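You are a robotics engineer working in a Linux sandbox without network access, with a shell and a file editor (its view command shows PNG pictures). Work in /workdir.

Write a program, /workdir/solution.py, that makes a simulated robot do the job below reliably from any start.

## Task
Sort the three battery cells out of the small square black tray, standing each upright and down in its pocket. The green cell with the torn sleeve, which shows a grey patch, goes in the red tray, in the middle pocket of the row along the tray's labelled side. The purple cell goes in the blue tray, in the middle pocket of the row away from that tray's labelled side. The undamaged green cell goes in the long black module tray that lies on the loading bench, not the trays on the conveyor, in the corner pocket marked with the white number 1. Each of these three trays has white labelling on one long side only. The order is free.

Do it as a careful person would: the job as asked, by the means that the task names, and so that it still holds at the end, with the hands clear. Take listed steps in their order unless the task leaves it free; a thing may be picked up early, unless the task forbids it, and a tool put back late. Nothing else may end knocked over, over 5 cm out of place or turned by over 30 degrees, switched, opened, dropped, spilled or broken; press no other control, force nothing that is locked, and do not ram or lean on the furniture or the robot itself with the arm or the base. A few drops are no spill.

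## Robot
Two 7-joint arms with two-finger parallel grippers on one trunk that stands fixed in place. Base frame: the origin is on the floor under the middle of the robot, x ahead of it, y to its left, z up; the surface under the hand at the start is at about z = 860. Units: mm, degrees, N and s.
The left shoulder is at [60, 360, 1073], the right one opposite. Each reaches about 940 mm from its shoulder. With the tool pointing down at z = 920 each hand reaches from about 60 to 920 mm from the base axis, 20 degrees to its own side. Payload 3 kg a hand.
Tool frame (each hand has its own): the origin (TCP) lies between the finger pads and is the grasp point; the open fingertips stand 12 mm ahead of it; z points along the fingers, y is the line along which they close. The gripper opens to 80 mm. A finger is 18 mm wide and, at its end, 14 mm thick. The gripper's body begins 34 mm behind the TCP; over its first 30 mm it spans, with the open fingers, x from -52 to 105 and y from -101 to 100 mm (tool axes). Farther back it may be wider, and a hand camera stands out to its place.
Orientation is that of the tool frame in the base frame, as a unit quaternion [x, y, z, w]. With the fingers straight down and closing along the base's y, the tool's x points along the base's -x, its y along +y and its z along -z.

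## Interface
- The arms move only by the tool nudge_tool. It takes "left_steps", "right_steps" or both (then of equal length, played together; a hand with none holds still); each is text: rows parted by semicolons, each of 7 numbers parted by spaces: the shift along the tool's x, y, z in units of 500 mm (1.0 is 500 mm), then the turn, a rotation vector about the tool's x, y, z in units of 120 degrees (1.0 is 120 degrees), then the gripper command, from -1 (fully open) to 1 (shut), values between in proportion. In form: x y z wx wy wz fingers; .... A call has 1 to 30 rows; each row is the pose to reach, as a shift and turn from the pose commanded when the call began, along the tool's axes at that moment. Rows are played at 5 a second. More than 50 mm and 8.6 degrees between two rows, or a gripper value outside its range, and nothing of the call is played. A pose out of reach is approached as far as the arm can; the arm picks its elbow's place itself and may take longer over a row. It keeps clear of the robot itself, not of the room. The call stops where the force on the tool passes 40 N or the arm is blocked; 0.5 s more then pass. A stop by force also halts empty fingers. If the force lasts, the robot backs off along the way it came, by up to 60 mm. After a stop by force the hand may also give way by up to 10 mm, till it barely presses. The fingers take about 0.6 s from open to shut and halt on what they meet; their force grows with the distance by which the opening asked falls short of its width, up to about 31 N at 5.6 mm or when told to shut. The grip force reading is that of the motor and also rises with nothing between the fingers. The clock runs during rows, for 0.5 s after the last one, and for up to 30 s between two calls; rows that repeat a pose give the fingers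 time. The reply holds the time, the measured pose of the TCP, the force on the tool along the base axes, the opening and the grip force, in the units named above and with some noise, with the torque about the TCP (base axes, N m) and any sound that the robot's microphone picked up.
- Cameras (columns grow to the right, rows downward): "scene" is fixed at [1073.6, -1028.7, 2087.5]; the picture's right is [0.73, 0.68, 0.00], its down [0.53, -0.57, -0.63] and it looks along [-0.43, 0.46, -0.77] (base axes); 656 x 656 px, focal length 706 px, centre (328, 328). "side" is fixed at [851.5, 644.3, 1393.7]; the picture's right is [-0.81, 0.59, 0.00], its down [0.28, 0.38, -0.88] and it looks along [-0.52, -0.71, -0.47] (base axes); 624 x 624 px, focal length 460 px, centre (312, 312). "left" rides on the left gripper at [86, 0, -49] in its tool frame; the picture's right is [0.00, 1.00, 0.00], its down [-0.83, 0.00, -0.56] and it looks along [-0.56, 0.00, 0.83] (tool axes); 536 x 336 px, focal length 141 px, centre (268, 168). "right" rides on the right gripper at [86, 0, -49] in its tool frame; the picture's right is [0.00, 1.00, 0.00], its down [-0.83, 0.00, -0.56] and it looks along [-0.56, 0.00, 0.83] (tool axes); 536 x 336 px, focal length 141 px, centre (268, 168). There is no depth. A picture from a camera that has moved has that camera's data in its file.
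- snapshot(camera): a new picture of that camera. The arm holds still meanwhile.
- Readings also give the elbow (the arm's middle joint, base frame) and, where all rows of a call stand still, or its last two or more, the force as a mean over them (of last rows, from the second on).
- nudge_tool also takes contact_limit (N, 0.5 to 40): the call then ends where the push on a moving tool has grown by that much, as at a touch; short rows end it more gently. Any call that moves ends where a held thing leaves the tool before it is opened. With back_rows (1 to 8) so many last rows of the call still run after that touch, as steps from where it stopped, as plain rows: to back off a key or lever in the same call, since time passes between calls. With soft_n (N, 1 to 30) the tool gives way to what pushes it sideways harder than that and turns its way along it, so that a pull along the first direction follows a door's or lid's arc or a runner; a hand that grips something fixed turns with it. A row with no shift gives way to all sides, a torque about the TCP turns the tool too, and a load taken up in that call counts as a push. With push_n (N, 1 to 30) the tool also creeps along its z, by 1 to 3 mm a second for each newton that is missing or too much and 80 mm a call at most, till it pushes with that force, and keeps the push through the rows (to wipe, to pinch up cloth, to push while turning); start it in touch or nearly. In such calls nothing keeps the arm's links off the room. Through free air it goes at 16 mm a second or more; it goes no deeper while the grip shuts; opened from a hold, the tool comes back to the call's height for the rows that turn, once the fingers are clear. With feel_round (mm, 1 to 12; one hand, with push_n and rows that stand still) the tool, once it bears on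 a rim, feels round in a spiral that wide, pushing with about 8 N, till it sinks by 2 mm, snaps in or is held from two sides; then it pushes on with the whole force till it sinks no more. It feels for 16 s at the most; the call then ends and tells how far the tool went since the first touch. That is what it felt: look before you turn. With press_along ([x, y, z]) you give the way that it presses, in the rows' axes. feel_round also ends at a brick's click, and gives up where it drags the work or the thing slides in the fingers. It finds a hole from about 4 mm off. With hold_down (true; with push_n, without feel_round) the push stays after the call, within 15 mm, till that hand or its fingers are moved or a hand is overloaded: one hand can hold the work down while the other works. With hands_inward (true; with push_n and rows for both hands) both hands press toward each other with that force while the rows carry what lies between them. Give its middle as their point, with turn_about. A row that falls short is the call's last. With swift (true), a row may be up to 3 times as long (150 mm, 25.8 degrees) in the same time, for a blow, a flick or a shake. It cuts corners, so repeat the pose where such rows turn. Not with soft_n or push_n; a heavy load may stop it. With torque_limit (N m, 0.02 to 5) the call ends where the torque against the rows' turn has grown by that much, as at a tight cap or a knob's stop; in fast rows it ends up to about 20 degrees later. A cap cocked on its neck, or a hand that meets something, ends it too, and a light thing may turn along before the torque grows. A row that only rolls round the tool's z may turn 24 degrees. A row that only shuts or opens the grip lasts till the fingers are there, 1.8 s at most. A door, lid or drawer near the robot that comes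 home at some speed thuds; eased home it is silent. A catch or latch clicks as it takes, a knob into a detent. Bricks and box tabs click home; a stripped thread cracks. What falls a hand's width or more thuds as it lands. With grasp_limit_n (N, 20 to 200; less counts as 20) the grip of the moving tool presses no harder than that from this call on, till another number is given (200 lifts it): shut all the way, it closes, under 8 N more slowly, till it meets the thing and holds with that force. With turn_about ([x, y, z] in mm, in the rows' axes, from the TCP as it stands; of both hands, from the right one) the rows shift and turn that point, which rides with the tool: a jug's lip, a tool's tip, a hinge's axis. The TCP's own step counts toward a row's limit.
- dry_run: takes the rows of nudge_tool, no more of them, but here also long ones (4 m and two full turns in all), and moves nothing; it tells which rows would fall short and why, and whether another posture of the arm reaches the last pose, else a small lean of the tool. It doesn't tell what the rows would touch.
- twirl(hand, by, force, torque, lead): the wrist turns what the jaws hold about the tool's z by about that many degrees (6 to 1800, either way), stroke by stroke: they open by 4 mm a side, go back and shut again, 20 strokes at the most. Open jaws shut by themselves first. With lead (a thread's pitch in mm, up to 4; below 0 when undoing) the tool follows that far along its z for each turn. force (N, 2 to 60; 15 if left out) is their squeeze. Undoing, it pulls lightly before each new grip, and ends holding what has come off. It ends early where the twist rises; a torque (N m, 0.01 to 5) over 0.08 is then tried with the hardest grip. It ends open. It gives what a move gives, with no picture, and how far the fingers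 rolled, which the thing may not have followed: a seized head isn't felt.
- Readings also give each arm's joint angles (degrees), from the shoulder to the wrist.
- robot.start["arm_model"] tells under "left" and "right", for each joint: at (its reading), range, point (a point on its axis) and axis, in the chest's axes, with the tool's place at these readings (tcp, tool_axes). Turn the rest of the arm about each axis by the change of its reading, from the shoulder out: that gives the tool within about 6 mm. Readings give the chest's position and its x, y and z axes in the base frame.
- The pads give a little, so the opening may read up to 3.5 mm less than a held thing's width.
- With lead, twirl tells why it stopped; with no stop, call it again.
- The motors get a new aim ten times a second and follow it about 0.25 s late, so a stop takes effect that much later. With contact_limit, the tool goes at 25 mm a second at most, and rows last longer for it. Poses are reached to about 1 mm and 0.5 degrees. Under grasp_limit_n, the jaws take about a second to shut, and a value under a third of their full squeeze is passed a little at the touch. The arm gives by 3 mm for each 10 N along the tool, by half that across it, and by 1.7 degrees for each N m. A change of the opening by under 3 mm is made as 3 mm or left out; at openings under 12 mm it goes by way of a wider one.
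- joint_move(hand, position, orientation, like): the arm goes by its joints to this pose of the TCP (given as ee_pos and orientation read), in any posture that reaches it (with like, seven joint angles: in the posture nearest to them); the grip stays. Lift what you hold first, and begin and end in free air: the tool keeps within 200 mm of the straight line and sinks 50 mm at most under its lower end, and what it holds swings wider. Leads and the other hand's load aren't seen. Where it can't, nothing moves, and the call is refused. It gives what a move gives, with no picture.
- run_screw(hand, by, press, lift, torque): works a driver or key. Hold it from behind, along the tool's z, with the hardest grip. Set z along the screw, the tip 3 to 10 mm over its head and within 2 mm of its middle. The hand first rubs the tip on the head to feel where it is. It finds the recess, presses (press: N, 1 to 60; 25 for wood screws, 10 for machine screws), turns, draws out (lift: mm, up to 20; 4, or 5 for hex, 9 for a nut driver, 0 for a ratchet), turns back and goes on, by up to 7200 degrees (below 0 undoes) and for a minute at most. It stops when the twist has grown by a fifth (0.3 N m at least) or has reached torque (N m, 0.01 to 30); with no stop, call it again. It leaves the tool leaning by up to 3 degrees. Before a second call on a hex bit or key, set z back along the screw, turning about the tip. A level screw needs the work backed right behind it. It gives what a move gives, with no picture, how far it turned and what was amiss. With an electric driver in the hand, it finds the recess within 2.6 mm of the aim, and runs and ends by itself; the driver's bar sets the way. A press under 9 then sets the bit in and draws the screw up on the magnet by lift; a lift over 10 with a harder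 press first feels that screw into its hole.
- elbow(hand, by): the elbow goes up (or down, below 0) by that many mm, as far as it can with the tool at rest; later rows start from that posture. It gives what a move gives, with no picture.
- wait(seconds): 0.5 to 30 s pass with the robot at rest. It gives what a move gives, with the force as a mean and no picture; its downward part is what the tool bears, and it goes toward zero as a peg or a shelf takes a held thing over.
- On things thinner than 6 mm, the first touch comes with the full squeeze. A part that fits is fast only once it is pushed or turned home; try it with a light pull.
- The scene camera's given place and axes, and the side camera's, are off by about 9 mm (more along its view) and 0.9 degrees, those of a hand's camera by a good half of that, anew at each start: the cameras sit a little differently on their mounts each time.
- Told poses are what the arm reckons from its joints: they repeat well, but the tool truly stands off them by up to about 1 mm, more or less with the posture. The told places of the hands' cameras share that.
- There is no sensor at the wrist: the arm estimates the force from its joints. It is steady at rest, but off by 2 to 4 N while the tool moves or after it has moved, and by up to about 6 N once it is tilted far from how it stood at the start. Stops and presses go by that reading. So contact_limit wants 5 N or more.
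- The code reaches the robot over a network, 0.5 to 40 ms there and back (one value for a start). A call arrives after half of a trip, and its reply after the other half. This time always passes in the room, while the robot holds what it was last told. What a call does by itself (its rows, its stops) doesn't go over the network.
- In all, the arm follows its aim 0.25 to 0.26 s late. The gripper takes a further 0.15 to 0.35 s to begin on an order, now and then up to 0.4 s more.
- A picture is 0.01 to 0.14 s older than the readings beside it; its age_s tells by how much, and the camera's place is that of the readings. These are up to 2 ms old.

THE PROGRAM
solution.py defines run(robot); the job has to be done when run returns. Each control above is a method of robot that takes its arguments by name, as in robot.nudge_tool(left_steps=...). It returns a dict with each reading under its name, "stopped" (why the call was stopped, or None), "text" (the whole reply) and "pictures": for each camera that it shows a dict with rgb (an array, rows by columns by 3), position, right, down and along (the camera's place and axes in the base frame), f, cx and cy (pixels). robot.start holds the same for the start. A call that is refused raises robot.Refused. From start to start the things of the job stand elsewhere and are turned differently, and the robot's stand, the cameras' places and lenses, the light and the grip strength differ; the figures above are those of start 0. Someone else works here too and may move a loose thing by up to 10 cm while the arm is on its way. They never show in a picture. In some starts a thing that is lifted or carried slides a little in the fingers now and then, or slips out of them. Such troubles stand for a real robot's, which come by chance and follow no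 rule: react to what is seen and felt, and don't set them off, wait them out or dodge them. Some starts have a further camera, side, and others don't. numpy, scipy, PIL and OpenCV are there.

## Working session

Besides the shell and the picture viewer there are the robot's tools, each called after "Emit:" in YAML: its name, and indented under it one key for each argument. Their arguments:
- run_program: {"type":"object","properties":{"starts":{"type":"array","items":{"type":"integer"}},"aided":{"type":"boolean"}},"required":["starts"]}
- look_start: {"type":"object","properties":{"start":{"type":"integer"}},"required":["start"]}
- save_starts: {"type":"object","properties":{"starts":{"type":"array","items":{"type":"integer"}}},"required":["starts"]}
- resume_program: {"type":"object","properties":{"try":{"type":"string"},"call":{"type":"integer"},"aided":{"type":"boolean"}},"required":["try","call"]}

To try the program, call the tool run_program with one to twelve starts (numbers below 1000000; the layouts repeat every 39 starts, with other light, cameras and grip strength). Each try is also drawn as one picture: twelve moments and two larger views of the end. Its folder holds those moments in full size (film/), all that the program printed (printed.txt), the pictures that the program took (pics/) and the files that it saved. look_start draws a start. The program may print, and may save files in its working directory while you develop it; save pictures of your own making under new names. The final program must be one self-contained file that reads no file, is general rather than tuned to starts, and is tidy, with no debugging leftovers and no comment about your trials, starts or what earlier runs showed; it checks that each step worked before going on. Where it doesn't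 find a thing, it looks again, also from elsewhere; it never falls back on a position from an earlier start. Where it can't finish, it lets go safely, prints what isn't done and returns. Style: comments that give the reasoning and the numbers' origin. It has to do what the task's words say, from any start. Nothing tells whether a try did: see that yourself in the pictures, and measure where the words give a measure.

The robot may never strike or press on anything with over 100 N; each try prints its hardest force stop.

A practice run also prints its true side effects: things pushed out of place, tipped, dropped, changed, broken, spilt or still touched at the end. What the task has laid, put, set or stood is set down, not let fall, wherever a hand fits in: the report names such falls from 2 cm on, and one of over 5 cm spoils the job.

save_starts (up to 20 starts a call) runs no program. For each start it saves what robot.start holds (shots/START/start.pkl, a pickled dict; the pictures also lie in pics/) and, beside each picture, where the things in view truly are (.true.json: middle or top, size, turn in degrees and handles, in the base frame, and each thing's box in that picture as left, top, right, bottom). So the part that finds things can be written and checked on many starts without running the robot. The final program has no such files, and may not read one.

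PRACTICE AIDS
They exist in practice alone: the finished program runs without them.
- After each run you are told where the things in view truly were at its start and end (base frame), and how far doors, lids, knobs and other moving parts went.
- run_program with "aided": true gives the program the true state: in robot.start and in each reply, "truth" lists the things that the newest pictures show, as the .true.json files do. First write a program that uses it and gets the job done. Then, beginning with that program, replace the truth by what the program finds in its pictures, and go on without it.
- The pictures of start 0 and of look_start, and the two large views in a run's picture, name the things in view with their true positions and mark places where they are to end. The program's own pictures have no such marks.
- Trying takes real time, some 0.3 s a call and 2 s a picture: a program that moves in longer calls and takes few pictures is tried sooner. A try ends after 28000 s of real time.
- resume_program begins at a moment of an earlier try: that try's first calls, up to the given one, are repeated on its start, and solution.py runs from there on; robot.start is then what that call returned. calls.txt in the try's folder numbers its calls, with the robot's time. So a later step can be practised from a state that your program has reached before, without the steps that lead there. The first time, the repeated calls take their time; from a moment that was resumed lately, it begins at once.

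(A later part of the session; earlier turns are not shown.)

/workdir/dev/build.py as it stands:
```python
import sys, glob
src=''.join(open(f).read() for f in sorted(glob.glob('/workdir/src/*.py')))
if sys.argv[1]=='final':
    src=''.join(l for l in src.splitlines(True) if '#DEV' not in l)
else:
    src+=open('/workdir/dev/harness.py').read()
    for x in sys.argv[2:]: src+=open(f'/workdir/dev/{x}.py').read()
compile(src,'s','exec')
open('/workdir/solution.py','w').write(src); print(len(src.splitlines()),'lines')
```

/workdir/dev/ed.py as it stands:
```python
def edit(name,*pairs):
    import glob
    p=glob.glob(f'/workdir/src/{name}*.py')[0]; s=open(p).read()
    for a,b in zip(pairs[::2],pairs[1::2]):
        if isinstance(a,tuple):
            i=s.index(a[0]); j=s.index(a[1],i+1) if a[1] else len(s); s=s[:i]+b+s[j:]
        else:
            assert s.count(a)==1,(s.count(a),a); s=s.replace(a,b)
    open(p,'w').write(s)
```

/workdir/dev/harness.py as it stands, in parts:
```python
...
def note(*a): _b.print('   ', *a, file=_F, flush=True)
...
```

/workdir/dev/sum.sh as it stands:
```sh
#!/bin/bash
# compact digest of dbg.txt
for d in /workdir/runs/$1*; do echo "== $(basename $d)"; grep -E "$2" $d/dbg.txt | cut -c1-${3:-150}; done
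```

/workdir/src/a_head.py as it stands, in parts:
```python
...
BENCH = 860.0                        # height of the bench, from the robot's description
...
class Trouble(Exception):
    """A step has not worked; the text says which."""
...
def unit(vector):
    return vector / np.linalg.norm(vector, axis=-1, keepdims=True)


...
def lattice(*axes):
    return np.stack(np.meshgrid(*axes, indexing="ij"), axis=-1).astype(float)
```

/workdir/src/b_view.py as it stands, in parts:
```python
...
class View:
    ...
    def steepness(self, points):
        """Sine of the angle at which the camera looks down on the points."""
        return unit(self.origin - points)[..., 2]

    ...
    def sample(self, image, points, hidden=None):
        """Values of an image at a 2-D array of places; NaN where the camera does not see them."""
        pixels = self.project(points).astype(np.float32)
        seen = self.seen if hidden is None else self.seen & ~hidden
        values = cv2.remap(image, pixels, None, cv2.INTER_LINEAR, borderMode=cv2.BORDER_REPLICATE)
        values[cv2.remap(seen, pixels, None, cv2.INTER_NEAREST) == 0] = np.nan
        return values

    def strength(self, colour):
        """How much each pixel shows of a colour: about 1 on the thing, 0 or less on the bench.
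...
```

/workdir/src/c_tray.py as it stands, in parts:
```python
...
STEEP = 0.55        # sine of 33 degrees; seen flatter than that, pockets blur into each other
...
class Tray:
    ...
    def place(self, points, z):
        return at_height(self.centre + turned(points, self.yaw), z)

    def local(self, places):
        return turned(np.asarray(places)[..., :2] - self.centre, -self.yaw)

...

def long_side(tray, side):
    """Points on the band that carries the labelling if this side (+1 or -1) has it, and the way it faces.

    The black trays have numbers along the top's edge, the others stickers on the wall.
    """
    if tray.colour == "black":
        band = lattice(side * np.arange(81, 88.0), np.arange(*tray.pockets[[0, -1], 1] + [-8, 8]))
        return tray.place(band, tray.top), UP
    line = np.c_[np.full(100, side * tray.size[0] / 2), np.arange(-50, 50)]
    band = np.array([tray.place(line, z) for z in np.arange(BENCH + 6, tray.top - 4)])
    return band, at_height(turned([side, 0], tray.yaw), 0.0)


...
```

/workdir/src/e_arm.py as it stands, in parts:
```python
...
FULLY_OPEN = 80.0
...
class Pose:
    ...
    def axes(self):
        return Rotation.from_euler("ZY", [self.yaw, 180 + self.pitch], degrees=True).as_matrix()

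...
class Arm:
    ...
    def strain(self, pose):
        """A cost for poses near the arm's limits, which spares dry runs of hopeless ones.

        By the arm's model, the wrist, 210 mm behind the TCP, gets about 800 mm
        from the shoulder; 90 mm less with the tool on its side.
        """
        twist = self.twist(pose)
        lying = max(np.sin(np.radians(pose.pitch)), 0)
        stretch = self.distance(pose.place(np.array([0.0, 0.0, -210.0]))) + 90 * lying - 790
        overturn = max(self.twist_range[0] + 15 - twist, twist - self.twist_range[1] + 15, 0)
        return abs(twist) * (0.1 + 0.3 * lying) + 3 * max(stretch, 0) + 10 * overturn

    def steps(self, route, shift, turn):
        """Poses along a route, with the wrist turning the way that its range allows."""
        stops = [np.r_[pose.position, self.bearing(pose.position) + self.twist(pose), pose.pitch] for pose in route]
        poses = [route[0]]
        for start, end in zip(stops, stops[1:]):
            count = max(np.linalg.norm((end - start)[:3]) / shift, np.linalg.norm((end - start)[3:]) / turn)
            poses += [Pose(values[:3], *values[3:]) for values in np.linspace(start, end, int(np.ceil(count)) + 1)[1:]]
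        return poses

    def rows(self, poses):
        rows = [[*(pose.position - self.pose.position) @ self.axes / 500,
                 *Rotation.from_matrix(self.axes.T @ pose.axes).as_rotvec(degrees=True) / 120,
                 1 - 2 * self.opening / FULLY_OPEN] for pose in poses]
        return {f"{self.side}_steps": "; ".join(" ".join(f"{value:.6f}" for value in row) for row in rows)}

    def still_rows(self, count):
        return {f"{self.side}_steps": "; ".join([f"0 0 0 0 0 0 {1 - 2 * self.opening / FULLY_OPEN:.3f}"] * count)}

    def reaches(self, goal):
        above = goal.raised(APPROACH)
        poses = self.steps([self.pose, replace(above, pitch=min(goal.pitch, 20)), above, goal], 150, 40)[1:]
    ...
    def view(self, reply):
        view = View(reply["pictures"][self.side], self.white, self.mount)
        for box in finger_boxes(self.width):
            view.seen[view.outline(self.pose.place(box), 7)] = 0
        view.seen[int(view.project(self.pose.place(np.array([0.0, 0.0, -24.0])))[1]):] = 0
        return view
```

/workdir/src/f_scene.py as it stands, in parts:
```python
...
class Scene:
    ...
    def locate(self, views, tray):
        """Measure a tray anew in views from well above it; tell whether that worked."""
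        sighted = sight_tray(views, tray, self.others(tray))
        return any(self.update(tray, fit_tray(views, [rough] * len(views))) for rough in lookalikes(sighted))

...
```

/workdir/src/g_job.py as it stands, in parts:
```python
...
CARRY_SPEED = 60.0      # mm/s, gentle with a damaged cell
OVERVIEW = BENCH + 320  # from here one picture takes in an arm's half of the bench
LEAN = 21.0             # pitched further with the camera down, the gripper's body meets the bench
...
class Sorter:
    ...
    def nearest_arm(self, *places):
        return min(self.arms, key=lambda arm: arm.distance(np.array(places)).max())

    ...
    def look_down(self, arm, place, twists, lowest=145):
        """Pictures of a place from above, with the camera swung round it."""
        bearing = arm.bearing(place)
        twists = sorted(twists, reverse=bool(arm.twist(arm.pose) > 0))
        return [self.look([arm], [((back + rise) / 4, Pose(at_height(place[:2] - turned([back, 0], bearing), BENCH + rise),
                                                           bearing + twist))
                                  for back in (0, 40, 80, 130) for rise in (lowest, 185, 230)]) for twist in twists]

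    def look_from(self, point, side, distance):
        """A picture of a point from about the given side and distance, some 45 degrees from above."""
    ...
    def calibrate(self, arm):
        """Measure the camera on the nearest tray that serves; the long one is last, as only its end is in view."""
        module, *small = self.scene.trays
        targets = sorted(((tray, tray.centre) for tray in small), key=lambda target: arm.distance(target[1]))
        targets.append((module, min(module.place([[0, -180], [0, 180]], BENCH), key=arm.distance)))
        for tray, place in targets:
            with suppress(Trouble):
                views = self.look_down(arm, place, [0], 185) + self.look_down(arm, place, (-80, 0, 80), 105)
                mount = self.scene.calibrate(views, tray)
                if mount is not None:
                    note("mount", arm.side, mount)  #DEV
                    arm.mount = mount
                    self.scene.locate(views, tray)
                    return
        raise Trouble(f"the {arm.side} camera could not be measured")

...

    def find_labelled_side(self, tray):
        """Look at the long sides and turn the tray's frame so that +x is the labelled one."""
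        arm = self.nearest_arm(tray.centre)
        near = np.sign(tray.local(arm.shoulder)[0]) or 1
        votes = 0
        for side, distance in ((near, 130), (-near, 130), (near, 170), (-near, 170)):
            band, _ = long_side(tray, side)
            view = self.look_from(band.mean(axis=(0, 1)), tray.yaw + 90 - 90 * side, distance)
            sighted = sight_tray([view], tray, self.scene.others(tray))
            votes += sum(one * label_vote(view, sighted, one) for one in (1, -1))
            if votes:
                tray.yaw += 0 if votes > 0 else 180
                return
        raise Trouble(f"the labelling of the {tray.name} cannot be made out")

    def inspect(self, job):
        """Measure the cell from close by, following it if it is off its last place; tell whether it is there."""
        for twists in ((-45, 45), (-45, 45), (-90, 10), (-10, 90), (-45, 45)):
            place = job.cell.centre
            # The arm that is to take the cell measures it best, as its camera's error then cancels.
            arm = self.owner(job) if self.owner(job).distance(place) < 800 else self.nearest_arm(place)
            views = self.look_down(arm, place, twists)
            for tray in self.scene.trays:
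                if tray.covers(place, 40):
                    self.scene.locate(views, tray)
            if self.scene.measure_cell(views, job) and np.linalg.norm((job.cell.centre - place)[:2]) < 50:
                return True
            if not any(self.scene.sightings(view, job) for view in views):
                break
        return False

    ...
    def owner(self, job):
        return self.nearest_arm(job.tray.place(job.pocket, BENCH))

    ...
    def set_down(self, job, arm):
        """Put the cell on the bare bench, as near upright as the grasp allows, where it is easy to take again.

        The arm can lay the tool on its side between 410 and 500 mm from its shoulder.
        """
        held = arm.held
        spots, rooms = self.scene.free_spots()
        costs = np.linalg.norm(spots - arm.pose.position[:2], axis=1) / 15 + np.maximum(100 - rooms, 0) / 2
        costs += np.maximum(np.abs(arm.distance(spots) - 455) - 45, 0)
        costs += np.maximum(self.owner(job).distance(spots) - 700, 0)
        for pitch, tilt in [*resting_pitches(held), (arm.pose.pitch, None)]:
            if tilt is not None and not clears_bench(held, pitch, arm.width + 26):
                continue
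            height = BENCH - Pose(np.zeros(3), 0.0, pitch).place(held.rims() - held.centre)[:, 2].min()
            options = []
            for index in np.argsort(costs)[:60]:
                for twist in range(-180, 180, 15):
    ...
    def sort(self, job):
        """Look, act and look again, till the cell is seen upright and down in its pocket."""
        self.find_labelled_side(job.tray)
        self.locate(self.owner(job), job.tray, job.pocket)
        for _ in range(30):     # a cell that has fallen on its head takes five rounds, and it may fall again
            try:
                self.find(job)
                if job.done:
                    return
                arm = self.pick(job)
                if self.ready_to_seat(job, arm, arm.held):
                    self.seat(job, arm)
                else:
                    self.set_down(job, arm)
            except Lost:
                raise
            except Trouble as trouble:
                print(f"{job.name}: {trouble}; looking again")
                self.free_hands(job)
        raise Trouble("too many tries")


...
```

```bash
cd /workdir/dev && python3 - <<'E'
from ed import edit
edit('c_',('def long_side',''),
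'''def count_numbers(view, tray, side):
    """How many white numbers the view shows along this long side (+1 or -1) of the module tray.

    They stand on the top, where every other column is set back from the edge. A number
    is 0.3 or more lighter than the top on both sides of it; a plain spot, 0.05 at most.
    """
    spots = side * lattice([85], tray.pockets[::16, 1]).reshape(-1, 1, 2) + lattice(range(-3, 4), range(-2, 3)).reshape(-1, 2)
    spot, *beside = (view.sample(view.grey, tray.place(spots + [0, along], tray.top), view.sleeves).mean(axis=1)
                     for along in (0, -12, 12))
    return np.sum((spot - np.maximum(*beside) > 0.17) & (view.steepness(tray.place(spots[:, 0], tray.top)) > STEEP))


def sticker_vote(view, tray, side):
    """1 if the view shows white stickers on this long wall of a coloured tray, -1 if it shows it plain, else 0."""
    line = np.c_[np.full(100, side * tray.size[0] / 2), np.arange(-50, 50)]
    wall = np.array([tray.place(line, z) for z in np.arange(BENCH + 6, tray.top - 4)])
    colours = view.sample(view.rgb, wall, view.sleeves)
    white = np.mean(colours.min(axis=2) > np.maximum(0.72 * colours.max(axis=2), 0.4))
    plain = np.mean(view.sample(view.strength(tray.colour), wall, view.sleeves) > 0.3)
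    note("label", tray.name, side, round(white, 2), round(plain, 2))  #DEV
    if white > 0.15 and plain > 0.2:        # the stickers cover half of their wall
        return 1
    return -1 if white < 0.04 and plain > 0.6 else 0

''')
edit('e_',
('    def rows(self','    def still_rows'),
'''    def rows(self, poses):
        rows, turn = [], np.zeros(3)
        for pose in poses:
            # Past half a turn, the rotation vector has to go on growing rather than flip over.
            short = Rotation.from_matrix(self.axes.T @ pose.axes).as_rotvec(degrees=True)
            turn = short - 360 * unit(short) if np.linalg.norm(short - turn) > 180 else short
            rows.append([*(pose.position - self.pose.position) @ self.axes / 500, *turn / 120,
                         1 - 2 * self.opening / FULLY_OPEN])
        return {f"{self.side}_steps": "; ".join(" ".join(f"{value:.6f}" for value in row) for row in rows)}

''',
'''        By the arm's model, the wrist, 210 mm behind the TCP, gets about 800 mm
        from the shoulder; 90 mm less with the tool on its side.
''','''        By the arm's model, the wrist, 210 mm behind the TCP, gets about 800 mm from the
        shoulder; 90 mm less with the tool on its side. Within 280 mm the elbow is folded tight.
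''',
('        stretch = self.distance','    def steps('),
'''        wrist = self.distance(pose.place(np.array([0.0, 0.0, -210.0])))
        stretch, fold = max(wrist + 90 * lying - 790, 0), max(280 - wrist - 100 * lying, 0)
        overturn = max(self.twist_range[0] + 15 - twist, twist - self.twist_range[1] + 15, 0)
        return abs(twist) * (0.1 + 0.3 * lying) + 3 * stretch + fold / 2 + 10 * overturn

''')
edit('g_',
'for back in (0, 40, 80, 130) for','for back in (-80, -40, 0, 40, 80, 130) for',
('    def find_labelled_side','    def inspect('),
'''    def find_labelled_side(self, tray):
        """Look at the long sides and turn the tray's frame so that +x is the labelled one."""
        for vote in (self.number_votes if tray.colour == "black" else self.sticker_votes)(tray):
            if vote:
                tray.yaw += 0 if vote > 0 else 180
                return
        raise Trouble(f"the labelling of the {tray.name} cannot be made out")

    def number_votes(self, tray):
        """From over each end of the module tray in turn, which side shows numbers; 0 if that is not clear."""
        arm = self.nearest_arm(tray.centre)
        for end in sorted(TRAY_ENDS, key=lambda end: abs(arm.distance(tray.place(end, 0)) - EASY_REACH)):
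            with suppress(Trouble):
                views = self.locate(arm, tray, end)
                ahead, behind = (sum(count_numbers(view, tray, side) for view in views) for side in (1, -1))
                note("label", tray.name, ahead, behind)  #DEV
                yield int(ahead >= 2 * behind + 2) - int(behind >= 2 * ahead + 2)

    def sticker_votes(self, tray):
        """From before each long wall in turn, the nearer first, which side has the stickers; 0 if that is not clear."""
        arm = self.nearest_arm(tray.centre)
        near = np.sign(tray.local(arm.shoulder)[0]) or 1
        for side, distance in ((near, 130), (-near, 130), (near, 100), (-near, 100)):
            with suppress(Trouble):
                self.locate(arm, tray)
                wall = tray.place([side * tray.size[0] / 2, 0], (BENCH + tray.top) / 2)
                yield side * sticker_vote(self.look_from(wall, tray.yaw + 90 - 90 * side, distance), tray, side)

''',
'module.place([[0, -180], [0, 180]], BENCH)','module.place(TRAY_ENDS, BENCH)',
'''OVERVIEW = BENCH''','''EASY_REACH = 455.0      # from the shoulder; within 45 mm of this, the arm can also lay the tool on its side
TRAY_ENDS = [(0, -180), (0, 180)]       # spots on the module tray from over which its end and both sides show
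OVERVIEW = BENCH''',
'''where it is easy to take again.

        The arm can lay the tool on its side between 410 and 500 mm from its shoulder.
        """''','''where it is easy to take again."""''',
'arm.distance(spots) - 455) - 45','arm.distance(spots) - EASY_REACH) - 45',
'''        self.locate(self.owner(job), job.tray, job.pocket)
        for _ in range(30): ''','''        if job.tray.colour == "black":      # its pocket may be at the end that has not been looked at
            self.locate(self.owner(job), job.tray, job.pocket)
        for _ in range(60): ''')
E
cd ..; python3 dev/build.py dev
```

```text
1464 lines
```

Emit:
run_program:
  starts: [11,25,16,19,21,35]
  aided: true

```text
start 11: the program ran to its end; ended at 275 s after 209 calls; force stops 0; side effects: none; picture: runs/014_start11/film.png
truly, at the start (base frame, mm): torn battery cell middle [402.0, 12.0, 898.0], turned -179.0 degrees; reject tray middle front pocket top [490.0, 420.0, 864.0], turned 104.0 degrees; purple battery cell middle [546.0, 11.0, 898.0], turned 178.0 degrees; sample tray middle back pocket top [767.0, 86.0, 864.0], turned -116.0 degrees; green battery cell middle [391.0, -112.0, 898.0], turned 180.0 degrees; module tray front left corner pocket top [353.0, -801.0, 866.0], turned -4.0 degrees; kitchen scale tare button middle [709.0, -395.0, 879.0], slid to -0.0 (shut 0.0, open 2.0); tester contact lid middle [767.0, 355.0, 1004.0], turned to 100.0 degrees (shut 0.0, open 100.0); spare tray middle [468.0, -50.0, 870.0], turned 180.0 degrees; sample tray middle [759.0, 70.0, 873.0], turned -116.0 degrees; kitchen scale middle [795.0, -340.0, 869.0], turned -90.0 degrees; reject tray middle [494.0, 403.0, 873.0], turned 104.0 degrees; cell tester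 plug middle [917.0, 200.0, 955.0], turned -90.0 degrees; tester power switch middle [674.0, 451.0, 912.0], turned to 0.0 degrees (shut 0.0, open 90.0); cell tester cord middle [869.0, 241.0, 875.0]
truly, at the end (base frame, mm): torn battery cell middle [490.0, 420.0, 896.0], turned 179.0 degrees; reject tray middle front pocket top [490.0, 420.0, 864.0], turned 104.0 degrees; purple battery cell middle [768.0, 86.0, 896.0], turned 178.0 degrees; sample tray middle back pocket top [767.0, 86.0, 864.0], turned -116.0 degrees; green battery cell middle [353.0, -801.0, 898.0], turned 180.0 degrees; module tray front left corner pocket top [353.0, -801.0, 866.0], turned -4.0 degrees; module tray middle [303.0, -562.0, 870.0], turned -4.0 degrees; reject tray middle [495.0, 402.0, 873.0], turned 104.0 degrees; tester power switch middle [674.0, 451.0, 912.0], turned to 0.0 degrees (shut 0.0, open 90.0)
truly, parts that move: kitchen scale tare button slides from 0 (shut) to 2 (open) mm: -0 at the start, -0 to -0 on the way, -0 at the end; tester contact lid turns from 0 (shut) to 100 (open) degrees: 100 at the start, 100 to 100 on the way, 100 at the end; tester power switch turns from 0 (shut) to 90 (open) degrees: 0 at the start, 0 to 0 on the way, 0 at the end; tester contact pin slides from 0 (shut) to 4 (open) mm: -0 at the start, -0 to -0 on the way, -0 at the end; charger start button slides from 0 (shut) to 4 (open) mm: -0 at the start, -0 to -0 on the way, -0 at the end; charger mode switch turns from -60 (shut) to 60 (open) degrees: 0 at the start, 0 to 0 on the way, 0 at the end; charger lid turns from 0 (shut) to 100 (open) degrees: 100 at the start, 100 to 100 on the way, 100 at the end
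The torn green cell stands in its pocket of the red tray.
The purple cell stands in its pocket of the blue tray.
The undamaged green cell stands in its pocket of the module tray.

start 25: the program ran to its end; ended at 3008 s after 4020 calls; force stops 0; side effects: none; picture: runs/014_start25/film.png
truly, at the start (base frame, mm): torn battery cell middle [383.0, 44.0, 898.0], turned -179.0 degrees; reject tray middle front pocket top [337.0, 259.0, 864.0], turned 132.0 degrees; purple battery cell middle [528.0, 44.0, 898.0], turned 178.0 degrees; sample tray middle back pocket top [572.0, 180.0, 864.0], turned 155.0 degrees; green battery cell middle [373.0, -80.0, 898.0], turned 180.0 degrees; module tray front left corner pocket top [256.0, -352.0, 866.0], turned -153.0 degrees; tester contact lid middle [817.0, 355.0, 1004.0], turned to 100.0 degrees (shut 0.0, open 100.0); sample tray middle [556.0, 187.0, 873.0], turned 155.0 degrees; kitchen scale middle [845.0, -340.0, 869.0], turned -90.0 degrees; tester power switch middle [724.0, 451.0, 912.0], turned to 0.0 degrees (shut 0.0, open 90.0); module tray middle [423.0, -530.0, 870.0], turned -153.0 degrees; spare tray middle [450.0, -18.0, 870.0], turned 180.0 degrees; reject tray middle [349.0, 246.0, 873.0], turned 132.0 degrees; scan button middle [832.0, -528.0, 890.0], slid to -0.0 (shut 0.0, open 4.0); code reader middle [838.0, -528.0, 876.0], turned -180.0 degrees
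truly, at the end (base frame, mm): torn battery cell middle [338.0, 258.0, 896.0], turned -180.0 degrees; reject tray middle front pocket top [338.0, 259.0, 864.0], turned 132.0 degrees; purple battery cell middle [510.0, 106.0, 869.0], turned 44.0 degrees; sample tray middle back pocket top [573.0, 181.0, 864.0], turned 155.0 degrees; green battery cell middle [532.0, -244.0, 892.0], turned 149.0 degrees; module tray front left corner pocket top [256.0, -352.0, 866.0], turned -153.0 degrees; module tray middle [423.0, -530.0, 870.0], turned -153.0 degrees
truly, parts that move: tester contact lid turns from 0 (shut) to 100 (open) degrees: 100 at the start, 100 to 100 on the way, 100 at the end; tester power switch turns from 0 (shut) to 90 (open) degrees: 0 at the start, 0 to 0 on the way, 0 at the end; scan button slides from 0 (shut) to 4 (open) mm: -0 at the start, -0 to -0 on the way, -0 at the end; kitchen scale tare button slides from 0 (shut) to 2 (open) mm: -0 at the start, -0 to -0 on the way, -0 at the end; charger start button slides from 0 (shut) to 4 (open) mm: -0 at the start, -0 to -0 on the way, -0 at the end; charger lid turns from 0 (shut) to 100 (open) degrees: 100 at the start, 100 to 100 on the way, 100 at the end
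ain
undamaged green cell: there is no room or reach to set the cell in; looking again
undamaged green cell: there is no room or reach to set the cell in; looking again
undamaged green cell: there is no room or reach to set the cell in; looking again
undamaged green cell: there is no room or reach to set the cell in; looking again
undamaged green cell: there is no room or reach to set the cell in; looking again
undamaged green cell: there is no room or reach to set the cell in; looking again
undamaged green cell: there is no room or reach to set the cell in; looking again
undamaged green cell: there is no room or reach to set the cell in; looking again
undamaged green cell: there is no room or reach to set the cell in; looking again
undamaged green cell: there is no room or reach to set the cell in; looking again
undamaged green cell: there is no room or reach to set the cell in; looking again
undamaged green cell: there is no room or reach to set the cell in; looking again
undamaged green cell: the cell has left the fingers; looking again
undamaged green cell: there is no room or reach to set the cell in; looking again
undamaged green cell: there is no room or reach to set the cell in; looking again
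undamaged green cell: there is no room or reach to set the cell in; looking again
undamaged green cell: there is no room or reach to set the cell in; looking again
undamaged green cell: there is no room or reach to set the cell in; looking again
undamaged green cell: there is no room or reach to set the cell in; looking again
undamaged green cell: there is no room or reach to set the cell in; looking again
undamaged green cell: there is no room or reach to set the cell in; looking again
undamaged green cell: there is no room or reach to set the cell in; looking again
undamaged green cell: there is no room or reach to set the cell in; looking again
undamaged green cell: there is no room or reach to set the cell in; looking again
undamaged green cell: there is no room or reach to set the cell in; looking again
undamaged green cell: there is no room or reach to set the cell in; looking again
undamaged green cell: there is no room or reach to set the cell in; looking again
undamaged green cell: there is no room or reach to set the cell in; looking again
undamaged green cell: there is no room or reach to set the cell in; looking again
undamaged green cell: there is no room or reach to set the cell in; looking again
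Not done: the undamaged green cell: too many tries

start 16: the program ran to its end; ended at 478 s after 392 calls; force stops 0; side effects: none; picture: runs/014_start16/film.png
truly, at the start (base frame, mm): torn battery cell middle [347.0, 162.0, 898.0], turned -179.0 degrees; reject tray middle front pocket top [540.0, 430.0, 864.0], turned -67.0 degrees; purple battery cell middle [491.0, 161.0, 898.0], turned 178.0 degrees; sample tray middle back pocket top [639.0, 117.0, 864.0], turned 79.0 degrees; green battery cell middle [336.0, 38.0, 898.0], turned 180.0 degrees; module tray front left corner pocket top [308.0, -287.0, 866.0], turned -157.0 degrees; reject tray middle [533.0, 447.0, 873.0], turned -67.0 degrees; spare tray middle [413.0, 100.0, 870.0], turned 180.0 degrees; tester contact lid middle [867.0, 505.0, 1004.0], turned to 100.0 degrees (shut 0.0, open 100.0); sample tray middle [642.0, 135.0, 873.0], turned 79.0 degrees; tester power switch middle [774.0, 601.0, 912.0], turned to 0.0 degrees (shut 0.0, open 90.0)
truly, at the end (base frame, mm): torn battery cell middle [541.0, 430.0, 896.0], turned -179.0 degrees; reject tray middle front pocket top [541.0, 430.0, 864.0], turned -67.0 degrees; purple battery cell middle [640.0, 117.0, 896.0], turned 178.0 degrees; sample tray middle back pocket top [640.0, 117.0, 864.0], turned 79.0 degrees; green battery cell middle [308.0, -287.0, 898.0], turned 159.0 degrees; module tray front left corner pocket top [308.0, -287.0, 866.0], turned -157.0 degrees; module tray middle [460.0, -478.0, 870.0], turned -157.0 degrees; reject tray middle [534.0, 447.0, 873.0], turned -67.0 degrees
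truly, parts that move: tester contact lid turns from 0 (shut) to 100 (open) degrees: 100 at the start, 100 to 100 on the way, 100 at the end; tester power switch turns from 0 (shut) to 90 (open) degrees: 0 at the start, 0 to 0 on the way, 0 at the end; kitchen scale tare button slides from 0 (shut) to 2 (open) mm: -0 at the start, -0 to -0 on the way, -0 at the end; charger start button slides from 0 (shut) to 4 (open) mm: -0 at the start, -0 to -0 on the way, -0 at the end; charger mode switch turns from -60 (shut) to 60 (open) degrees: 0 at the start, 0 to 0 on the way, 0 at the end; charger lid turns from 0 (shut) to 100 (open) degrees: 100 at the start, 100 to 100 on the way, 100 at the end
The torn green cell stands in its pocket of the red tray.
The purple cell stands in its pocket of the blue tray.
undamaged green cell: the right arm has fallen short; looking again
undamaged green cell: the right arm has fallen short; looking again
undamaged green cell: there is no room or reach to set the cell in; looking again
undamaged green cell: the right arm has fallen short; looking again
undamaged green cell: the right arm has fallen short; looking again
The undamaged green cell stands in its pocket of the module tray.

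start 19: the program ran to its end; ended at 254 s after 209 calls; force stops 0; side effects: none; picture: runs/014_start19/film.png
truly, at the start (base frame, mm): torn battery cell middle [426.0, 112.0, 898.0], turned -179.0 degrees; reject tray middle front pocket top [446.0, 248.0, 864.0], turned 161.0 degrees; purple battery cell middle [571.0, 112.0, 898.0], turned 178.0 degrees; sample tray middle back pocket top [732.0, 278.0, 864.0], turned 33.0 degrees; green battery cell middle [416.0, -12.0, 898.0], turned 180.0 degrees; module tray front left corner pocket top [258.0, -207.0, 866.0], turned -167.0 degrees; spare tray middle [493.0, 50.0, 870.0], turned 180.0 degrees; reject tray middle [463.0, 242.0, 873.0], turned 161.0 degrees; tester contact lid middle [817.0, 455.0, 1004.0], turned to 100.0 degrees (shut 0.0, open 100.0); tester power switch middle [724.0, 551.0, 912.0], turned to 0.0 degrees (shut 0.0, open 90.0); sample tray middle [747.0, 288.0, 873.0], turned 33.0 degrees; kitchen scale middle [845.0, -240.0, 869.0], turned -90.0 degrees
truly, at the end (base frame, mm): torn battery cell middle [446.0, 248.0, 896.0], turned -179.0 degrees; reject tray middle front pocket top [446.0, 248.0, 864.0], turned 161.0 degrees; purple battery cell middle [732.0, 277.0, 896.0], turned -149.0 degrees; sample tray middle back pocket top [732.0, 278.0, 864.0], turned 33.0 degrees; green battery cell middle [259.0, -206.0, 898.0], turned 180.0 degrees; module tray front left corner pocket top [258.0, -207.0, 866.0], turned -167.0 degrees; module tray middle [375.0, -421.0, 870.0], turned -167.0 degrees; tester power switch middle [724.0, 551.0, 912.0], turned to 0.0 degrees (shut 0.0, open 90.0)
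truly, parts that move: tester contact lid turns from 0 (shut) to 100 (open) degrees: 100 at the start, 100 to 100 on the way, 100 at the end; tester power switch turns from 0 (shut) to 90 (open) degrees: 0 at the start, 0 to 0 on the way, 0 at the end; tester contact pin slides from 0 (shut) to 4 (open) mm: -0 at the start, -0 to -0 on the way, -0 at the end; kitchen scale tare button slides from 0 (shut) to 2 (open) mm: -0 at the start, -0 to -0 on the way, -0 at the end; charger mode switch turns from -60 (shut) to 60 (open) degrees: 0 at the start, 0 to 0 on the way, 0 at the end; charger lid turns from 0 (shut) to 100 (open) degrees: 100 at the start, 100 to 100 on the way, 100 at the end; scan button slides from 0 (shut) to 4 (open) mm: -0 at the start, -0 to -0 on the way, -0 at the end; charger start button slides from 0 (shut) to 4 (open) mm: -0 at the start, -0 to -0 on the way, -0 at the end
The torn green cell stands in its pocket of the red tray.
The purple cell stands in its pocket of the blue tray.
The undamaged green cell stands in its pocket of the module tray.

start 21: the program ran to its end; ended at 203 s after 1250 calls; force stops 0; side effects: none; picture: runs/014_start21/film.png
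truly, at the start (base frame, mm): torn battery cell middle [246.0, 112.0, 898.0], turned -179.0 degrees; reject tray middle front pocket top [312.0, 429.0, 864.0], turned -32.0 degrees; purple battery cell middle [391.0, 112.0, 898.0], turned 178.0 degrees; sample tray middle back pocket top [344.0, 237.0, 864.0], turned 79.0 degrees; green battery cell middle [236.0, -12.0, 898.0], turned 180.0 degrees; module tray front left corner pocket top [361.0, -297.0, 866.0], turned -176.0 degrees; sample tray middle [348.0, 255.0, 873.0], turned 79.0 degrees; reject tray middle [297.0, 439.0, 873.0], turned -32.0 degrees; tester contact lid middle [767.0, 455.0, 1004.0], turned to 100.0 degrees (shut 0.0, open 100.0); spare tray middle [313.0, 50.0, 870.0], turned 180.0 degrees; tester power switch middle [674.0, 551.0, 912.0], turned to 0.0 degrees (shut 0.0, open 90.0); kitchen scale middle [795.0, -240.0, 869.0], turned -90.0 degrees
truly, at the end (base frame, mm): torn battery cell middle [246.0, 112.0, 898.0], turned -179.0 degrees; reject tray middle front pocket top [312.0, 429.0, 864.0], turned -32.0 degrees; purple battery cell middle [346.0, 237.0, 896.0], turned 179.0 degrees; sample tray middle back pocket top [345.0, 237.0, 864.0], turned 79.0 degrees; green battery cell middle [361.0, -296.0, 898.0], turned 180.0 degrees; module tray front left corner pocket top [361.0, -297.0, 866.0], turned -176.0 degrees; module tray middle [444.0, -526.0, 870.0], turned -176.0 degrees; reject tray middle [297.0, 439.0, 873.0], turned -32.0 degrees; tester power switch middle [674.0, 551.0, 912.0], turned to 0.0 degrees (shut 0.0, open 90.0); marker pen middle [643.0, -600.0, 869.0], turned -96.0 degrees; tester contact lid middle [767.0, 455.0, 1004.0], turned to 100.0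 degrees (shut 0.0, open 100.0); charger mode switch middle [712.0, -779.0, 912.0], turned to 0.0 degrees (shut -60.0, open 60.0)
truly, parts that move: tester contact lid turns from 0 (shut) to 100 (open) degrees: 100 at the start, 100 to 100 on the way, 100 at the end; tester power switch turns from 0 (shut) to 90 (open) degrees: 0 at the start, 0 to 0 on the way, 0 at the end; scan button slides from 0 (shut) to 4 (open) mm: -0 at the start, -0 to -0 on the way, -0 at the end; charger start button slides from 0 (shut) to 4 (open) mm: -0 at the start, -0 to -0 on the way, -0 at the end; charger mode switch turns from -60 (shut) to 60 (open) degrees: 0 at the start, 0 to 0 on the way, 0 at the end; charger lid turns from 0 (shut) to 100 (open) degrees: 100 at the start, 100 to 100 on the way, 100 at the end; kitchen scale tare button slides from 0 (shut) to 2 (open) mm: -0 at the start, -0 to -0 on the way, -0 at the end
to look; looking again
torn green cell: there is no room or reach to look; looking again
torn green cell: there is no room or reach to look; looking again
torn green cell: there is no room or reach to look; looking again
torn green cell: there is no room or reach to look; looking again
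torn green cell: there is no room or reach to look; looking again
torn green cell: there is no room or reach to look; looking again
torn green cell: there is no room or reach to look; looking again
torn green cell: there is no room or reach to look; looking again
torn green cell: there is no room or reach to look; looking again
torn green cell: there is no room or reach to look; looking again
torn green cell: there is no room or reach to look; looking again
torn green cell: there is no room or reach to look; looking again
torn green cell: there is no room or reach to look; looking again
torn green cell: there is no room or reach to look; looking again
torn green cell: there is no room or reach to look; looking again
torn green cell: there is no room or reach to look; looking again
torn green cell: there is no room or reach to look; looking again
torn green cell: there is no room or reach to look; looking again
torn green cell: there is no room or reach to look; looking again
torn green cell: there is no room or reach to look; looking again
torn green cell: there is no room or reach to look; looking again
torn green cell: there is no room or reach to look; looking again
torn green cell: there is no room or reach to look; looking again
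torn green cell: there is no room or reach to look; looking again
torn green cell: there is no room or reach to look; looking again
torn green cell: there is no room or reach to look; looking again
torn green cell: there is no room or reach to look; looking again
torn green cell: there is no room or reach to look; looking again
torn green cell: there is no room or reach to look; looking again
torn green cell: there is no room or reach to look; looking again
torn green cell: there is no room or reach to look; looking again
torn green cell: there is no room or reach to look; looking again
torn green cell: there is no room or reach to look; looking again
torn green cell: there is no room or reach to look; looking again
torn green cell: there is no room or reach to look; looking again
Not done: the torn green cell: too many tries
The purple cell stands in its pocket of the blue tray.
The undamaged green cell stands in its pocket of the module tray.

start 35: the program ran to its end; ended at 296 s after 270 calls; force stops 0; side effects: none; picture: runs/014_start35/film.png
truly, at the start (base frame, mm): torn battery cell middle [433.0, 275.0, 898.0], turned -179.0 degrees; reject tray middle front pocket top [647.0, 460.0, 864.0], turned -13.0 degrees; purple battery cell middle [578.0, 275.0, 898.0], turned 178.0 degrees; sample tray middle back pocket top [470.0, 636.0, 864.0], turned 98.0 degrees; green battery cell middle [423.0, 151.0, 898.0], turned 180.0 degrees; module tray front left corner pocket top [564.0, -638.0, 866.0], turned -18.0 degrees; spare tray middle [500.0, 213.0, 870.0], turned 180.0 degrees; reject tray middle [629.0, 464.0, 873.0], turned -13.0 degrees; sample tray middle [467.0, 654.0, 873.0], turned 98.0 degrees; kitchen scale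 tare button middle [809.0, -95.0, 879.0], slid to -0.0 (shut 0.0, open 2.0)
truly, at the end (base frame, mm): torn battery cell middle [647.0, 460.0, 896.0], turned -179.0 degrees; reject tray middle front pocket top [647.0, 460.0, 864.0], turned -13.0 degrees; purple battery cell middle [471.0, 636.0, 896.0], turned 178.0 degrees; sample tray middle back pocket top [470.0, 636.0, 864.0], turned 98.0 degrees; green battery cell middle [565.0, -637.0, 898.0], turned 180.0 degrees; module tray front left corner pocket top [564.0, -638.0, 866.0], turned -18.0 degrees; sample tray middle [467.0, 654.0, 873.0], turned 98.0 degrees; reject tray middle [629.0, 464.0, 873.0], turned -13.0 degrees; module tray middle [572.0, -394.0, 870.0], turned -18.0 degrees
truly, parts that move: kitchen scale tare button slides from 0 (shut) to 2 (open) mm: -0 at the start, -0 to -0 on the way, -0 at the end; charger start button slides from 0 (shut) to 4 (open) mm: -0 at the start, -0 to -0 on the way, -0 at the end; charger lid turns from 0 (shut) to 100 (open) degrees: 100 at the start, 100 to 100 on the way, 100 at the end; charger mode switch turns from -60 (shut) to 60 (open) degrees: 0 at the start, 0 to 0 on the way, 0 at the end; scan button slides from 0 (shut) to 4 (open) mm: -0 at the start, -0 to -0 on the way, -0 at the end; tester contact lid turns from 0 (shut) to 100 (open) degrees: 100 at the start, 100 to 100 on the way, 100 at the end; tester power switch turns from 0 (shut) to 90 (open) degrees: 0 at the start, 0 to 0 on the way, 0 at the end
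The torn green cell stands in its pocket of the red tray.
The purple cell stands in its pocket of the blue tray.
The undamaged green cell stands in its pocket of the module tray.
```

```bash
cd /workdir && python3 dev/rounds.py '014_*' | cut -c1-130; dev/sum.sh 014 " label | dry " 130 | uniq -c | head -70
```

```text
== 014_start11
l94 g(0,L,0,0) end(t,490,420,896,0) touch22  !DONE
l167 g(0,L,0,0) end(p,768,86,896,0) touch-0  !DONE
l240 g(0,R,0,0) end(g,353,-801,898,0) touch0  !DONE
== 014_start16
l96 g(0,L,0,0) end(t,541,430,896,0) touch0  !DONE
l168 g(0,L,0,0) end(p,640,117,896,0) touch-0  !DONE
l242 g(0,R,0,0) end(g,388,-99,892,0) !the right arm has fallen short; looking  put(23,0,0)
l288 g(0,R,0,0) end(g,388,-98,892,0) !the right arm has fallen short; looking  put(23,0,0)
l332 g(0,R,0,0) end(g,388,-100,892,0) touch15  !there is no room or reach to set the cel put(21,0,2)
l435 g(0,R,0,0) end(g,388,-100,892,0) !the right arm has fallen short; looking  put(21,0,2)
l481 g(0,R,0,0) end(g,388,-101,892,0) !the right arm has fallen short; looking  put(21,0,2)
l526 g(0,R,0,0) end(g,308,-287,898,0) touch-1  !DONE
== 014_start19
l98 g(0,L,0,0) end(t,446,248,896,0) touch0  !DONE
l165 g(0,L,0,0) end(p,732,277,896,0) touch-0  !DONE
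l239 g(0,R,0,0) end(g,259,-206,898,0) touch-0  !DONE
== 014_start21
l2327 g(0,L,0,0) end(p,346,237,896,0) touch7  !DONE
l2401 g(0,R,0,0) end(g,361,-296,898,0) touch0  !DONE
== 014_start25
l92 g(0,L,0,0) end(t,338,258,896,0) touch0  !DONE
l165 g(0,L,0,0) end(p,510,106,869,90) !SLIP there is no room or reach to grasp the cthere is no room or reach to grasp the cthere 
l1458 g(0,R,0,0) end(g,532,-244,892,0) !there is no room or reach to set the cel put(15,0,0)
l1538 g(0,R,0,0) end(g,532,-245,892,0) !there is no room or reach to set the cel put(0,0,0)
l1617 g(0,R,0,0) end(g,532,-244,892,0) !there is no room or reach to set the cel put(0,0,0)
l1697 g(0,R,0,0) end(g,530,-245,892,0) slid15  !there is no room or reach to set the cel put(0,0,2)
l1776 g(0,R,0,0) end(g,530,-245,892,0) slid13  !there is no room or reach to set the cel put(0,0,2)
l1856 g(0,R,0,0) end(g,532,-244,892,0) !there is no room or reach to set the cel put(0,0,0)
l1936 g(0,R,0,0) end(g,531,-245,892,0) !there is no room or reach to set the cel put(0,0,0)
l2017 g(0,R,0,0) end(g,532,-244,892,0) !there is no room or reach to set the cel put(0,0,0)
l2097 g(0,R,0,0) end(g,532,-245,892,0) !there is no room or reach to set the cel put(0,0,0)
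l2177 g(0,R,0,0) end(g,532,-244,892,0) !there is no room or reach to set the cel put(0,0,0)
l2257 g(0,R,0,0) end(g,532,-245,892,0) !there is no room or reach to set the cel put(0,0,0)
l2338 g(0,R,0,0) end(g,532,-244,892,0) !there is no room or reach to set the cel put(0,0,0)
l2419 g(0,R,0,0) end(g,554,-340,892,0) !there is no room or reach to set the cel put(14,0,2)
l2499 g(0,R,0,0) end(g,554,-316,892,0) slid14  !there is no room or reach to set the cel put(1,0,2)
l2581 g(0,R,0,0) end(g,554,-316,892,0) slid14  !there is no room or reach to set the cel put(0,0,2)
l2669 g(0,R,0,0) end(g,556,-316,892,0) !there is no room or reach to set the cel put(0,0,0)
l2748 g(0,R,0,0) end(g,554,-317,892,0) !there is no room or reach to set the cel put(0,0,2)
l2827 g(0,R,0,0) end(g,556,-316,892,0) !there is no room or reach to set the cel put(0,0,0)
l2907 g(0,R,0,0) end(g,554,-316,892,0) !there is no room or reach to set the cel put(0,0,2)
l2987 g(0,R,0,0) end(g,554,-317,892,0) !there is no room or reach to set the cel put(0,0,2)
l3070 g(0,R,0,0) end(g,556,-317,892,0) !there is no room or reach to set the cel put(0,0,0)
l3151 g(0,R,0,0) end(g,555,-316,892,0) !there is no room or reach to set the cel put(0,0,2)
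l3231 g(0,R,0,0) end(g,554,-317,892,0) !there is no room or reach to set the cel put(0,0,2)
l3310 g(0,R,0,0) end(g,554,-317,892,0) slid15  !there is no room or reach to set the cel put(0,0,2)
l3390 g(0,R,0,0) end(g,556,-317,892,0) !there is no room or reach to set the cel put(0,0,0)
l3470 g(0,R,0,0) end(g,554,-316,892,0) slid14  !there is no room or reach to set the cel put(0,0,1)
l3550 g(0,R,0,0) end(g,555,-317,892,0) !there is no room or reach to set the cel put(0,0,2)
l3631 g(0,R,0,0) end(g,556,-316,892,0) !there is no room or reach to set the cel put(0,0,0)
l3711 g(0,R,0,0) end(g,556,-315,892,0) !there is no room or reach to set the cel put(0,0,0)
l3790 g(0,R,0,0) end(g,557,-316,892,0) !there is no room or reach to set the cel put(0,0,0)
l3871 g(0,R,0,0) end(g,555,-317,892,0) !there is no room or reach to set the cel put(0,0,0)
l3952 g(0,R,0,0) end(g,555,-316,892,0) !there is no room or reach to set the cel put(0,0,0)
l4032 g(0,R,0,0) end(g,552,-317,892,0) slid15  !there is no room or reach to set the cel put(0,0,2)
l4112 g(0,R,0,0) end(g,553,-316,892,0) slid13  !there is no room or reach to set the cel put(0,0,2)
l4192 g(0,R,0,0) end(g,556,-316,892,0) !there is no room or reach to set the cel put(0,0,0)
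l4271 g(0,R,0,0) end(g,555,-317,892,0) !there is no room or reach to set the cel put(0,0,2)
l4352 g(0,R,0,0) end(g,555,-316,892,0) !there is no room or reach to set the cel put(0,0,2)
l4432 g(0,R,0,0) end(g,555,-316,892,0) !there is no room or reach to set the cel put(0,0,3)
l4512 g(0,R,0,0) end(g,554,-317,892,0) !there is no room or reach to set the cel put(0,0,2)
l4593 g(0,R,0,0) end(g,554,-317,892,0) !there is no room or reach to set the cel put(0,0,2)
l4673 g(0,R,0,0) end(g,556,-316,892,0) !there is no room or reach to set the cel put(0,0,0)
l4753 g(0,R,0,0) end(g,530,-220,892,0) !there is no room or reach to set the cel put(15,0,2)
l4833 g(0,R,0,0) !SLIP 
l4866 g(0,R,0,0) end(g,532,-244,892,0) !there is no room or reach to set the cel put(1,0,0)
l4946 g(0,R,0,0) end(g,532,-244,892,0) !there is no room or reach to set the cel put(0,0,0)
l5026 g(0,R,0,0) end(g,532,-244,892,0) !there is no room or reach to set the cel put(0,0,0)
l5106 g(0,R,0,0) end(g,531,-244,892,0) !there is no room or reach to set the cel put(0,0,2)
l5186 g(0,R,0,0) end(g,531,-244,892,0) !there is no room or reach to set the cel put(0,0,2)
l5266 g(0,R,0,0) end(g,532,-244,892,0) !there is no room or reach to set the cel put(0,0,0)
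l5346 g(0,R,0,0) end(g,532,-244,892,0) !there is no room or reach to set the cel put(0,0,0)
l5426 g(0,R,0,0) end(g,532,-244,892,0) !there is no room or reach to set the cel put(0,0,0)
l5506 g(0,R,0,0) end(g,532,-244,892,0) !there is no room or reach to set the cel put(0,0,0)
l5586 g(0,R,0,0) end(g,532,-245,892,0) !there is no room or reach to set the cel put(0,0,0)
l5666 g(0,R,0,0) end(g,532,-244,892,0) !there is no room or reach to set the cel put(0,0,0)
l5746 g(0,R,0,0) end(g,532,-244,892,0) !there is no room or reach to set the cel put(0,0,0)
l5827 g(0,R,0,0) end(g,532,-244,892,0) !there is no room or reach to set the cel put(0,0,0)
l5906 g(0,R,0,0) end(g,531,-244,892,0) !there is no room or reach to set the cel put(0,0,0)
l5985 g(0,R,0,0) end(g,531,-245,892,0) !there is no room or reach to set the cel put(0,0,2)
l6065 g(0,R,0,0) end(g,531,-245,892,0) !there is no room or reach to set the cel put(0,0,2)
l6145 g(0,R,0,0) end(g,532,-244,892,0) !there is no room or reach to set the celtoo many tries put(0,0,0)
== 014_start35
l194 g(0,L,0,0) end(t,647,460,896,0) touch-0  !DONE
l261 g(0,L,0,0) end(p,471,636,896,0) touch-0  !DONE
l337 g(0,R,0,0) end(g,565,-637,898,0) touch14  !DONE
      1 == 014_start11
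      1     label red tray -1.0 0.53 0.71
      1     label blue tray -1.0 0.55 0.46
      1     label module tray 12 0
      1 == 014_start16
      1     label red tray -1.0 0.0 1.0
      1     label blue tray 1.0 0.56 0.46
      1     label module tray 0 3
      1 261 dry right hand would fall short: row 2 (row 2: the arm would meet the robot's body; short by 10.0 mm and 0.0 degrees; another 
      1 262 dry right hand would fall short: row 2 (row 2: the arm would meet the robot's body; short by 11.0 mm and 0.0 degrees; another 
      1 263 dry right hand would fall short: row 2 (row 2: the arm would meet the robot's body; short by 11.0 mm and 0.0 degrees; another 
      1 264 dry right hand would fall short: row 2 (row 2: the arm would meet the robot's body; short by 13.0 mm and 0.0 degrees; another 
      1 265 dry right hand would fall short: row 2 (row 2: the arm would meet the robot's body; short by 20.0 mm and 0.0 degrees; another 
      1 266 dry right hand would fall short: row 3 (row 3: the arm would meet the robot's body; short by 15.0 mm and 0.0 degrees; another 
      1 267 dry right hand would fall short: row 3 (row 3: the arm would meet the robot's body; short by 23.0 mm and 0.0 degrees; another 
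      1 268 dry right hand would fall short: row 3 (row 3: the arm would meet the robot's body; short by 20.0 mm and 0.0 degrees; another 
      1 269 dry right hand would fall short: row 3 (row 3: the arm would meet the robot's body; short by 31.0 mm and 0.0 degrees; another 
      1 270 dry right hand would fall short: row 3 (row 3: the arm would meet the robot's body; short by 24.0 mm and 0.0 degrees; another 
      1 271 dry right hand would fall short: row 3 (row 3: the arm would meet the robot's body; short by 34.0 mm and 0.0 degrees; another 
      1 272 dry right hand would fall short: row 4 (row 4: joint 4, 7 at its end (1 is at the shoulder); short by 35.0 mm and 0.0 degrees;
      1 273 dry right hand would fall short: row 4 (row 4: the arm would meet the robot's body; short by 41.0 mm and 0.0 degrees; another 
      1 274 dry right hand would fall short: row 3, 4 (row 3: joint 4, 7 at its end (1 is at the shoulder); short by 3.0 mm and 14.0 degre
      1 275 dry right hand would fall short: row 4 (row 4: the arm would meet the robot's body; short by 44.0 mm and 0.0 degrees; another 
      1 276 dry right hand would fall short: row 5 (row 5: the arm would meet the robot's body; short by 45.0 mm and 0.0 degrees; another 
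      1 277 dry right hand would fall short: row 5 (row 5: the arm would meet the robot's body; short by 45.0 mm and 0.0 degrees; another 
      1 278 dry right hand would fall short: row 5 (row 5: the arm would meet the robot's body; short by 44.0 mm and 0.0 degrees; another 
      1 279 dry right hand would fall short: row 4, 5, 6 (row 4: the arm would meet the robot's body; short by 1.0 mm and 5.0 degrees; ano
      1 280 dry right hand would fall short: row 4, 5, 6 (row 4: the arm would meet the robot's body; short by 4.0 mm and 31.0 degrees; an
      1 281 dry right hand would fall short: row 4, 5 (row 4: joint 4, 7 at its end (1 is at the shoulder); short by 6.0 mm and 30.0 degre
      1 282 dry right hand would fall short: row 3, 4, 5, 6 (row 3: the arm would meet the robot's body; short by 1.0 mm and 12.0 degrees;
      1 283 dry right hand would fall short: row 3, 4, 5 (row 3: joint 4, 7 at its end (1 is at the shoulder); short by 2.0 mm and 11.0 de
      1 284 dry right hand would fall short: row 3, 4, 5, 6, 7 (row 3: the arm would meet the robot's body; short by 0.0 mm and 4.0 degree
      1 == 014_start19
      1     label red tray -1.0 0.46 0.59
      1 106 dry left hand would fall short: row 3 (row 3: the arm is stretched; short by 15.0 mm and 10.0 degrees; another posture of the 
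      1     label blue tray -1.0 0.0 1.0
      1     label module tray 0 3
      1 == 014_start21
      1     label red tray -1.0 0.0 1.0
      1 64 dry left hand would fall short: row 1, 2, 3, 4, 5 (row 1: the arm would meet the robot's body; short by 84.0 mm and 21.0 degree
      1 65 dry left hand would fall short: row 1, 2, 3, 4, 5 (row 1: the arm would meet the robot's body; short by 83.0 mm and 20.0 degree
      1 66 dry left hand would fall short: row 1, 2, 3, 4, 5 (row 1: the arm would meet the robot's body; short by 78.0 mm and 21.0 degree
      1 67 dry left hand would fall short: row 1, 2, 3, 4, 5 (row 1: the arm would meet the robot's body; short by 78.0 mm and 20.0 degree
      1 68 dry left hand would fall short: row 1, 2, 3, 4, 5 (row 1: the arm would meet the robot's body; short by 72.0 mm and 20.0 degree
      1 69 dry left hand would fall short: row 1, 2, 3, 4, 5 (row 1: the arm would meet the robot's body; short by 83.0 mm and 20.0 degree
      1 70 dry left hand would fall short: row 1, 2, 3, 4, 5 (row 1: the arm would meet the robot's body; short by 72.0 mm and 20.0 degree
      1 71 dry left hand would fall short: row 1, 2, 3, 4, 5 (row 1: the arm would meet the robot's body; short by 78.0 mm and 20.0 degree
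      1 72 dry left hand would fall short: row 1, 2, 3, 4, 5 (row 1: the arm would meet the robot's body; short by 65.0 mm and 19.0 degree
      1 73 dry left hand would fall short: row 1, 2, 3, 4, 5 (row 1: the arm would meet the robot's body; short by 73.0 mm and 19.0 degree
      1 74 dry left hand would fall short: row 1, 2, 3, 4, 5 (row 1: the arm would meet the robot's body; short by 65.0 mm and 19.0 degree
      1 75 dry left hand would fall short: row 1, 2, 3, 4, 5 (row 1: the arm would meet the robot's body; short by 66.0 mm and 19.0 degree
      1 76 dry left hand would fall short: row 1, 2, 3, 4, 5 (row 1: the arm would meet the robot's body; short by 59.0 mm and 19.0 degree
      1 77 dry left hand would fall short: row 1, 2, 3, 4, 5 (row 1: the arm would meet the robot's body; short by 60.0 mm and 19.0 degree
      1 78 dry left hand would fall short: row 1, 2, 3, 4, 5 (row 1: the arm would meet the robot's body; short by 61.0 mm and 18.0 degree
      1 79 dry left hand would fall short: row 1, 2, 3, 4, 5 (row 1: the arm would meet the robot's body; short by 52.0 mm and 18.0 degree
      1 80 dry left hand would fall short: row 1, 2, 3, 4, 5 (row 1: the arm would meet the robot's body; short by 53.0 mm and 18.0 degree
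      1 81 dry left hand would fall short: row 1, 2, 3, 4, 5 (row 1: the arm would meet the robot's body; short by 53.0 mm and 17.0 degree
      1 82 dry left hand would fall short: row 1, 2, 3, 4, 5 (row 1: the arm would meet the robot's body; short by 84.0 mm and 21.0 degree
      1 83 dry left hand would fall short: row 1, 2, 3, 4, 5 (row 1: the arm would meet the robot's body; short by 83.0 mm and 20.0 degree
      1 84 dry left hand would fall short: row 1, 2, 3, 4, 5 (row 1: the arm would meet the robot's body; short by 78.0 mm and 21.0 degree
      1 85 dry left hand would fall short: row 1, 2, 3, 4, 5 (row 1: the arm would meet the robot's body; short by 78.0 mm and 20.0 degree
      1 86 dry left hand would fall short: row 1, 2, 3, 4, 5 (row 1: the arm would meet the robot's body; short by 72.0 mm and 20.0 degree
      1 87 dry left hand would fall short: row 1, 2, 3, 4, 5 (row 1: the arm would meet the robot's body; short by 83.0 mm and 20.0 degree
      1 88 dry left hand would fall short: row 1, 2, 3, 4, 5 (row 1: the arm would meet the robot's body; short by 72.0 mm and 20.0 degree
      1 89 dry left hand would fall short: row 1, 2, 3, 4, 5 (row 1: the arm would meet the robot's body; short by 78.0 mm and 20.0 degree
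      1 90 dry left hand would fall short: row 1, 2, 3, 4, 5 (row 1: the arm would meet the robot's body; short by 65.0 mm and 19.0 degree
      1 91 dry left hand would fall short: row 1, 2, 3, 4, 5 (row 1: the arm would meet the robot's body; short by 73.0 mm and 19.0 degree
      1 92 dry left hand would fall short: row 1, 2, 3, 4, 5 (row 1: the arm would meet the robot's body; short by 65.0 mm and 19.0 degree
      1 93 dry left hand would fall short: row 1, 2, 3, 4, 5 (row 1: the arm would meet the robot's body; short by 66.0 mm and 19.0 degree
      1 94 dry left hand would fall short: row 1, 2, 3, 4, 5 (row 1: the arm would meet the robot's body; short by 59.0 mm and 19.0 degree
```

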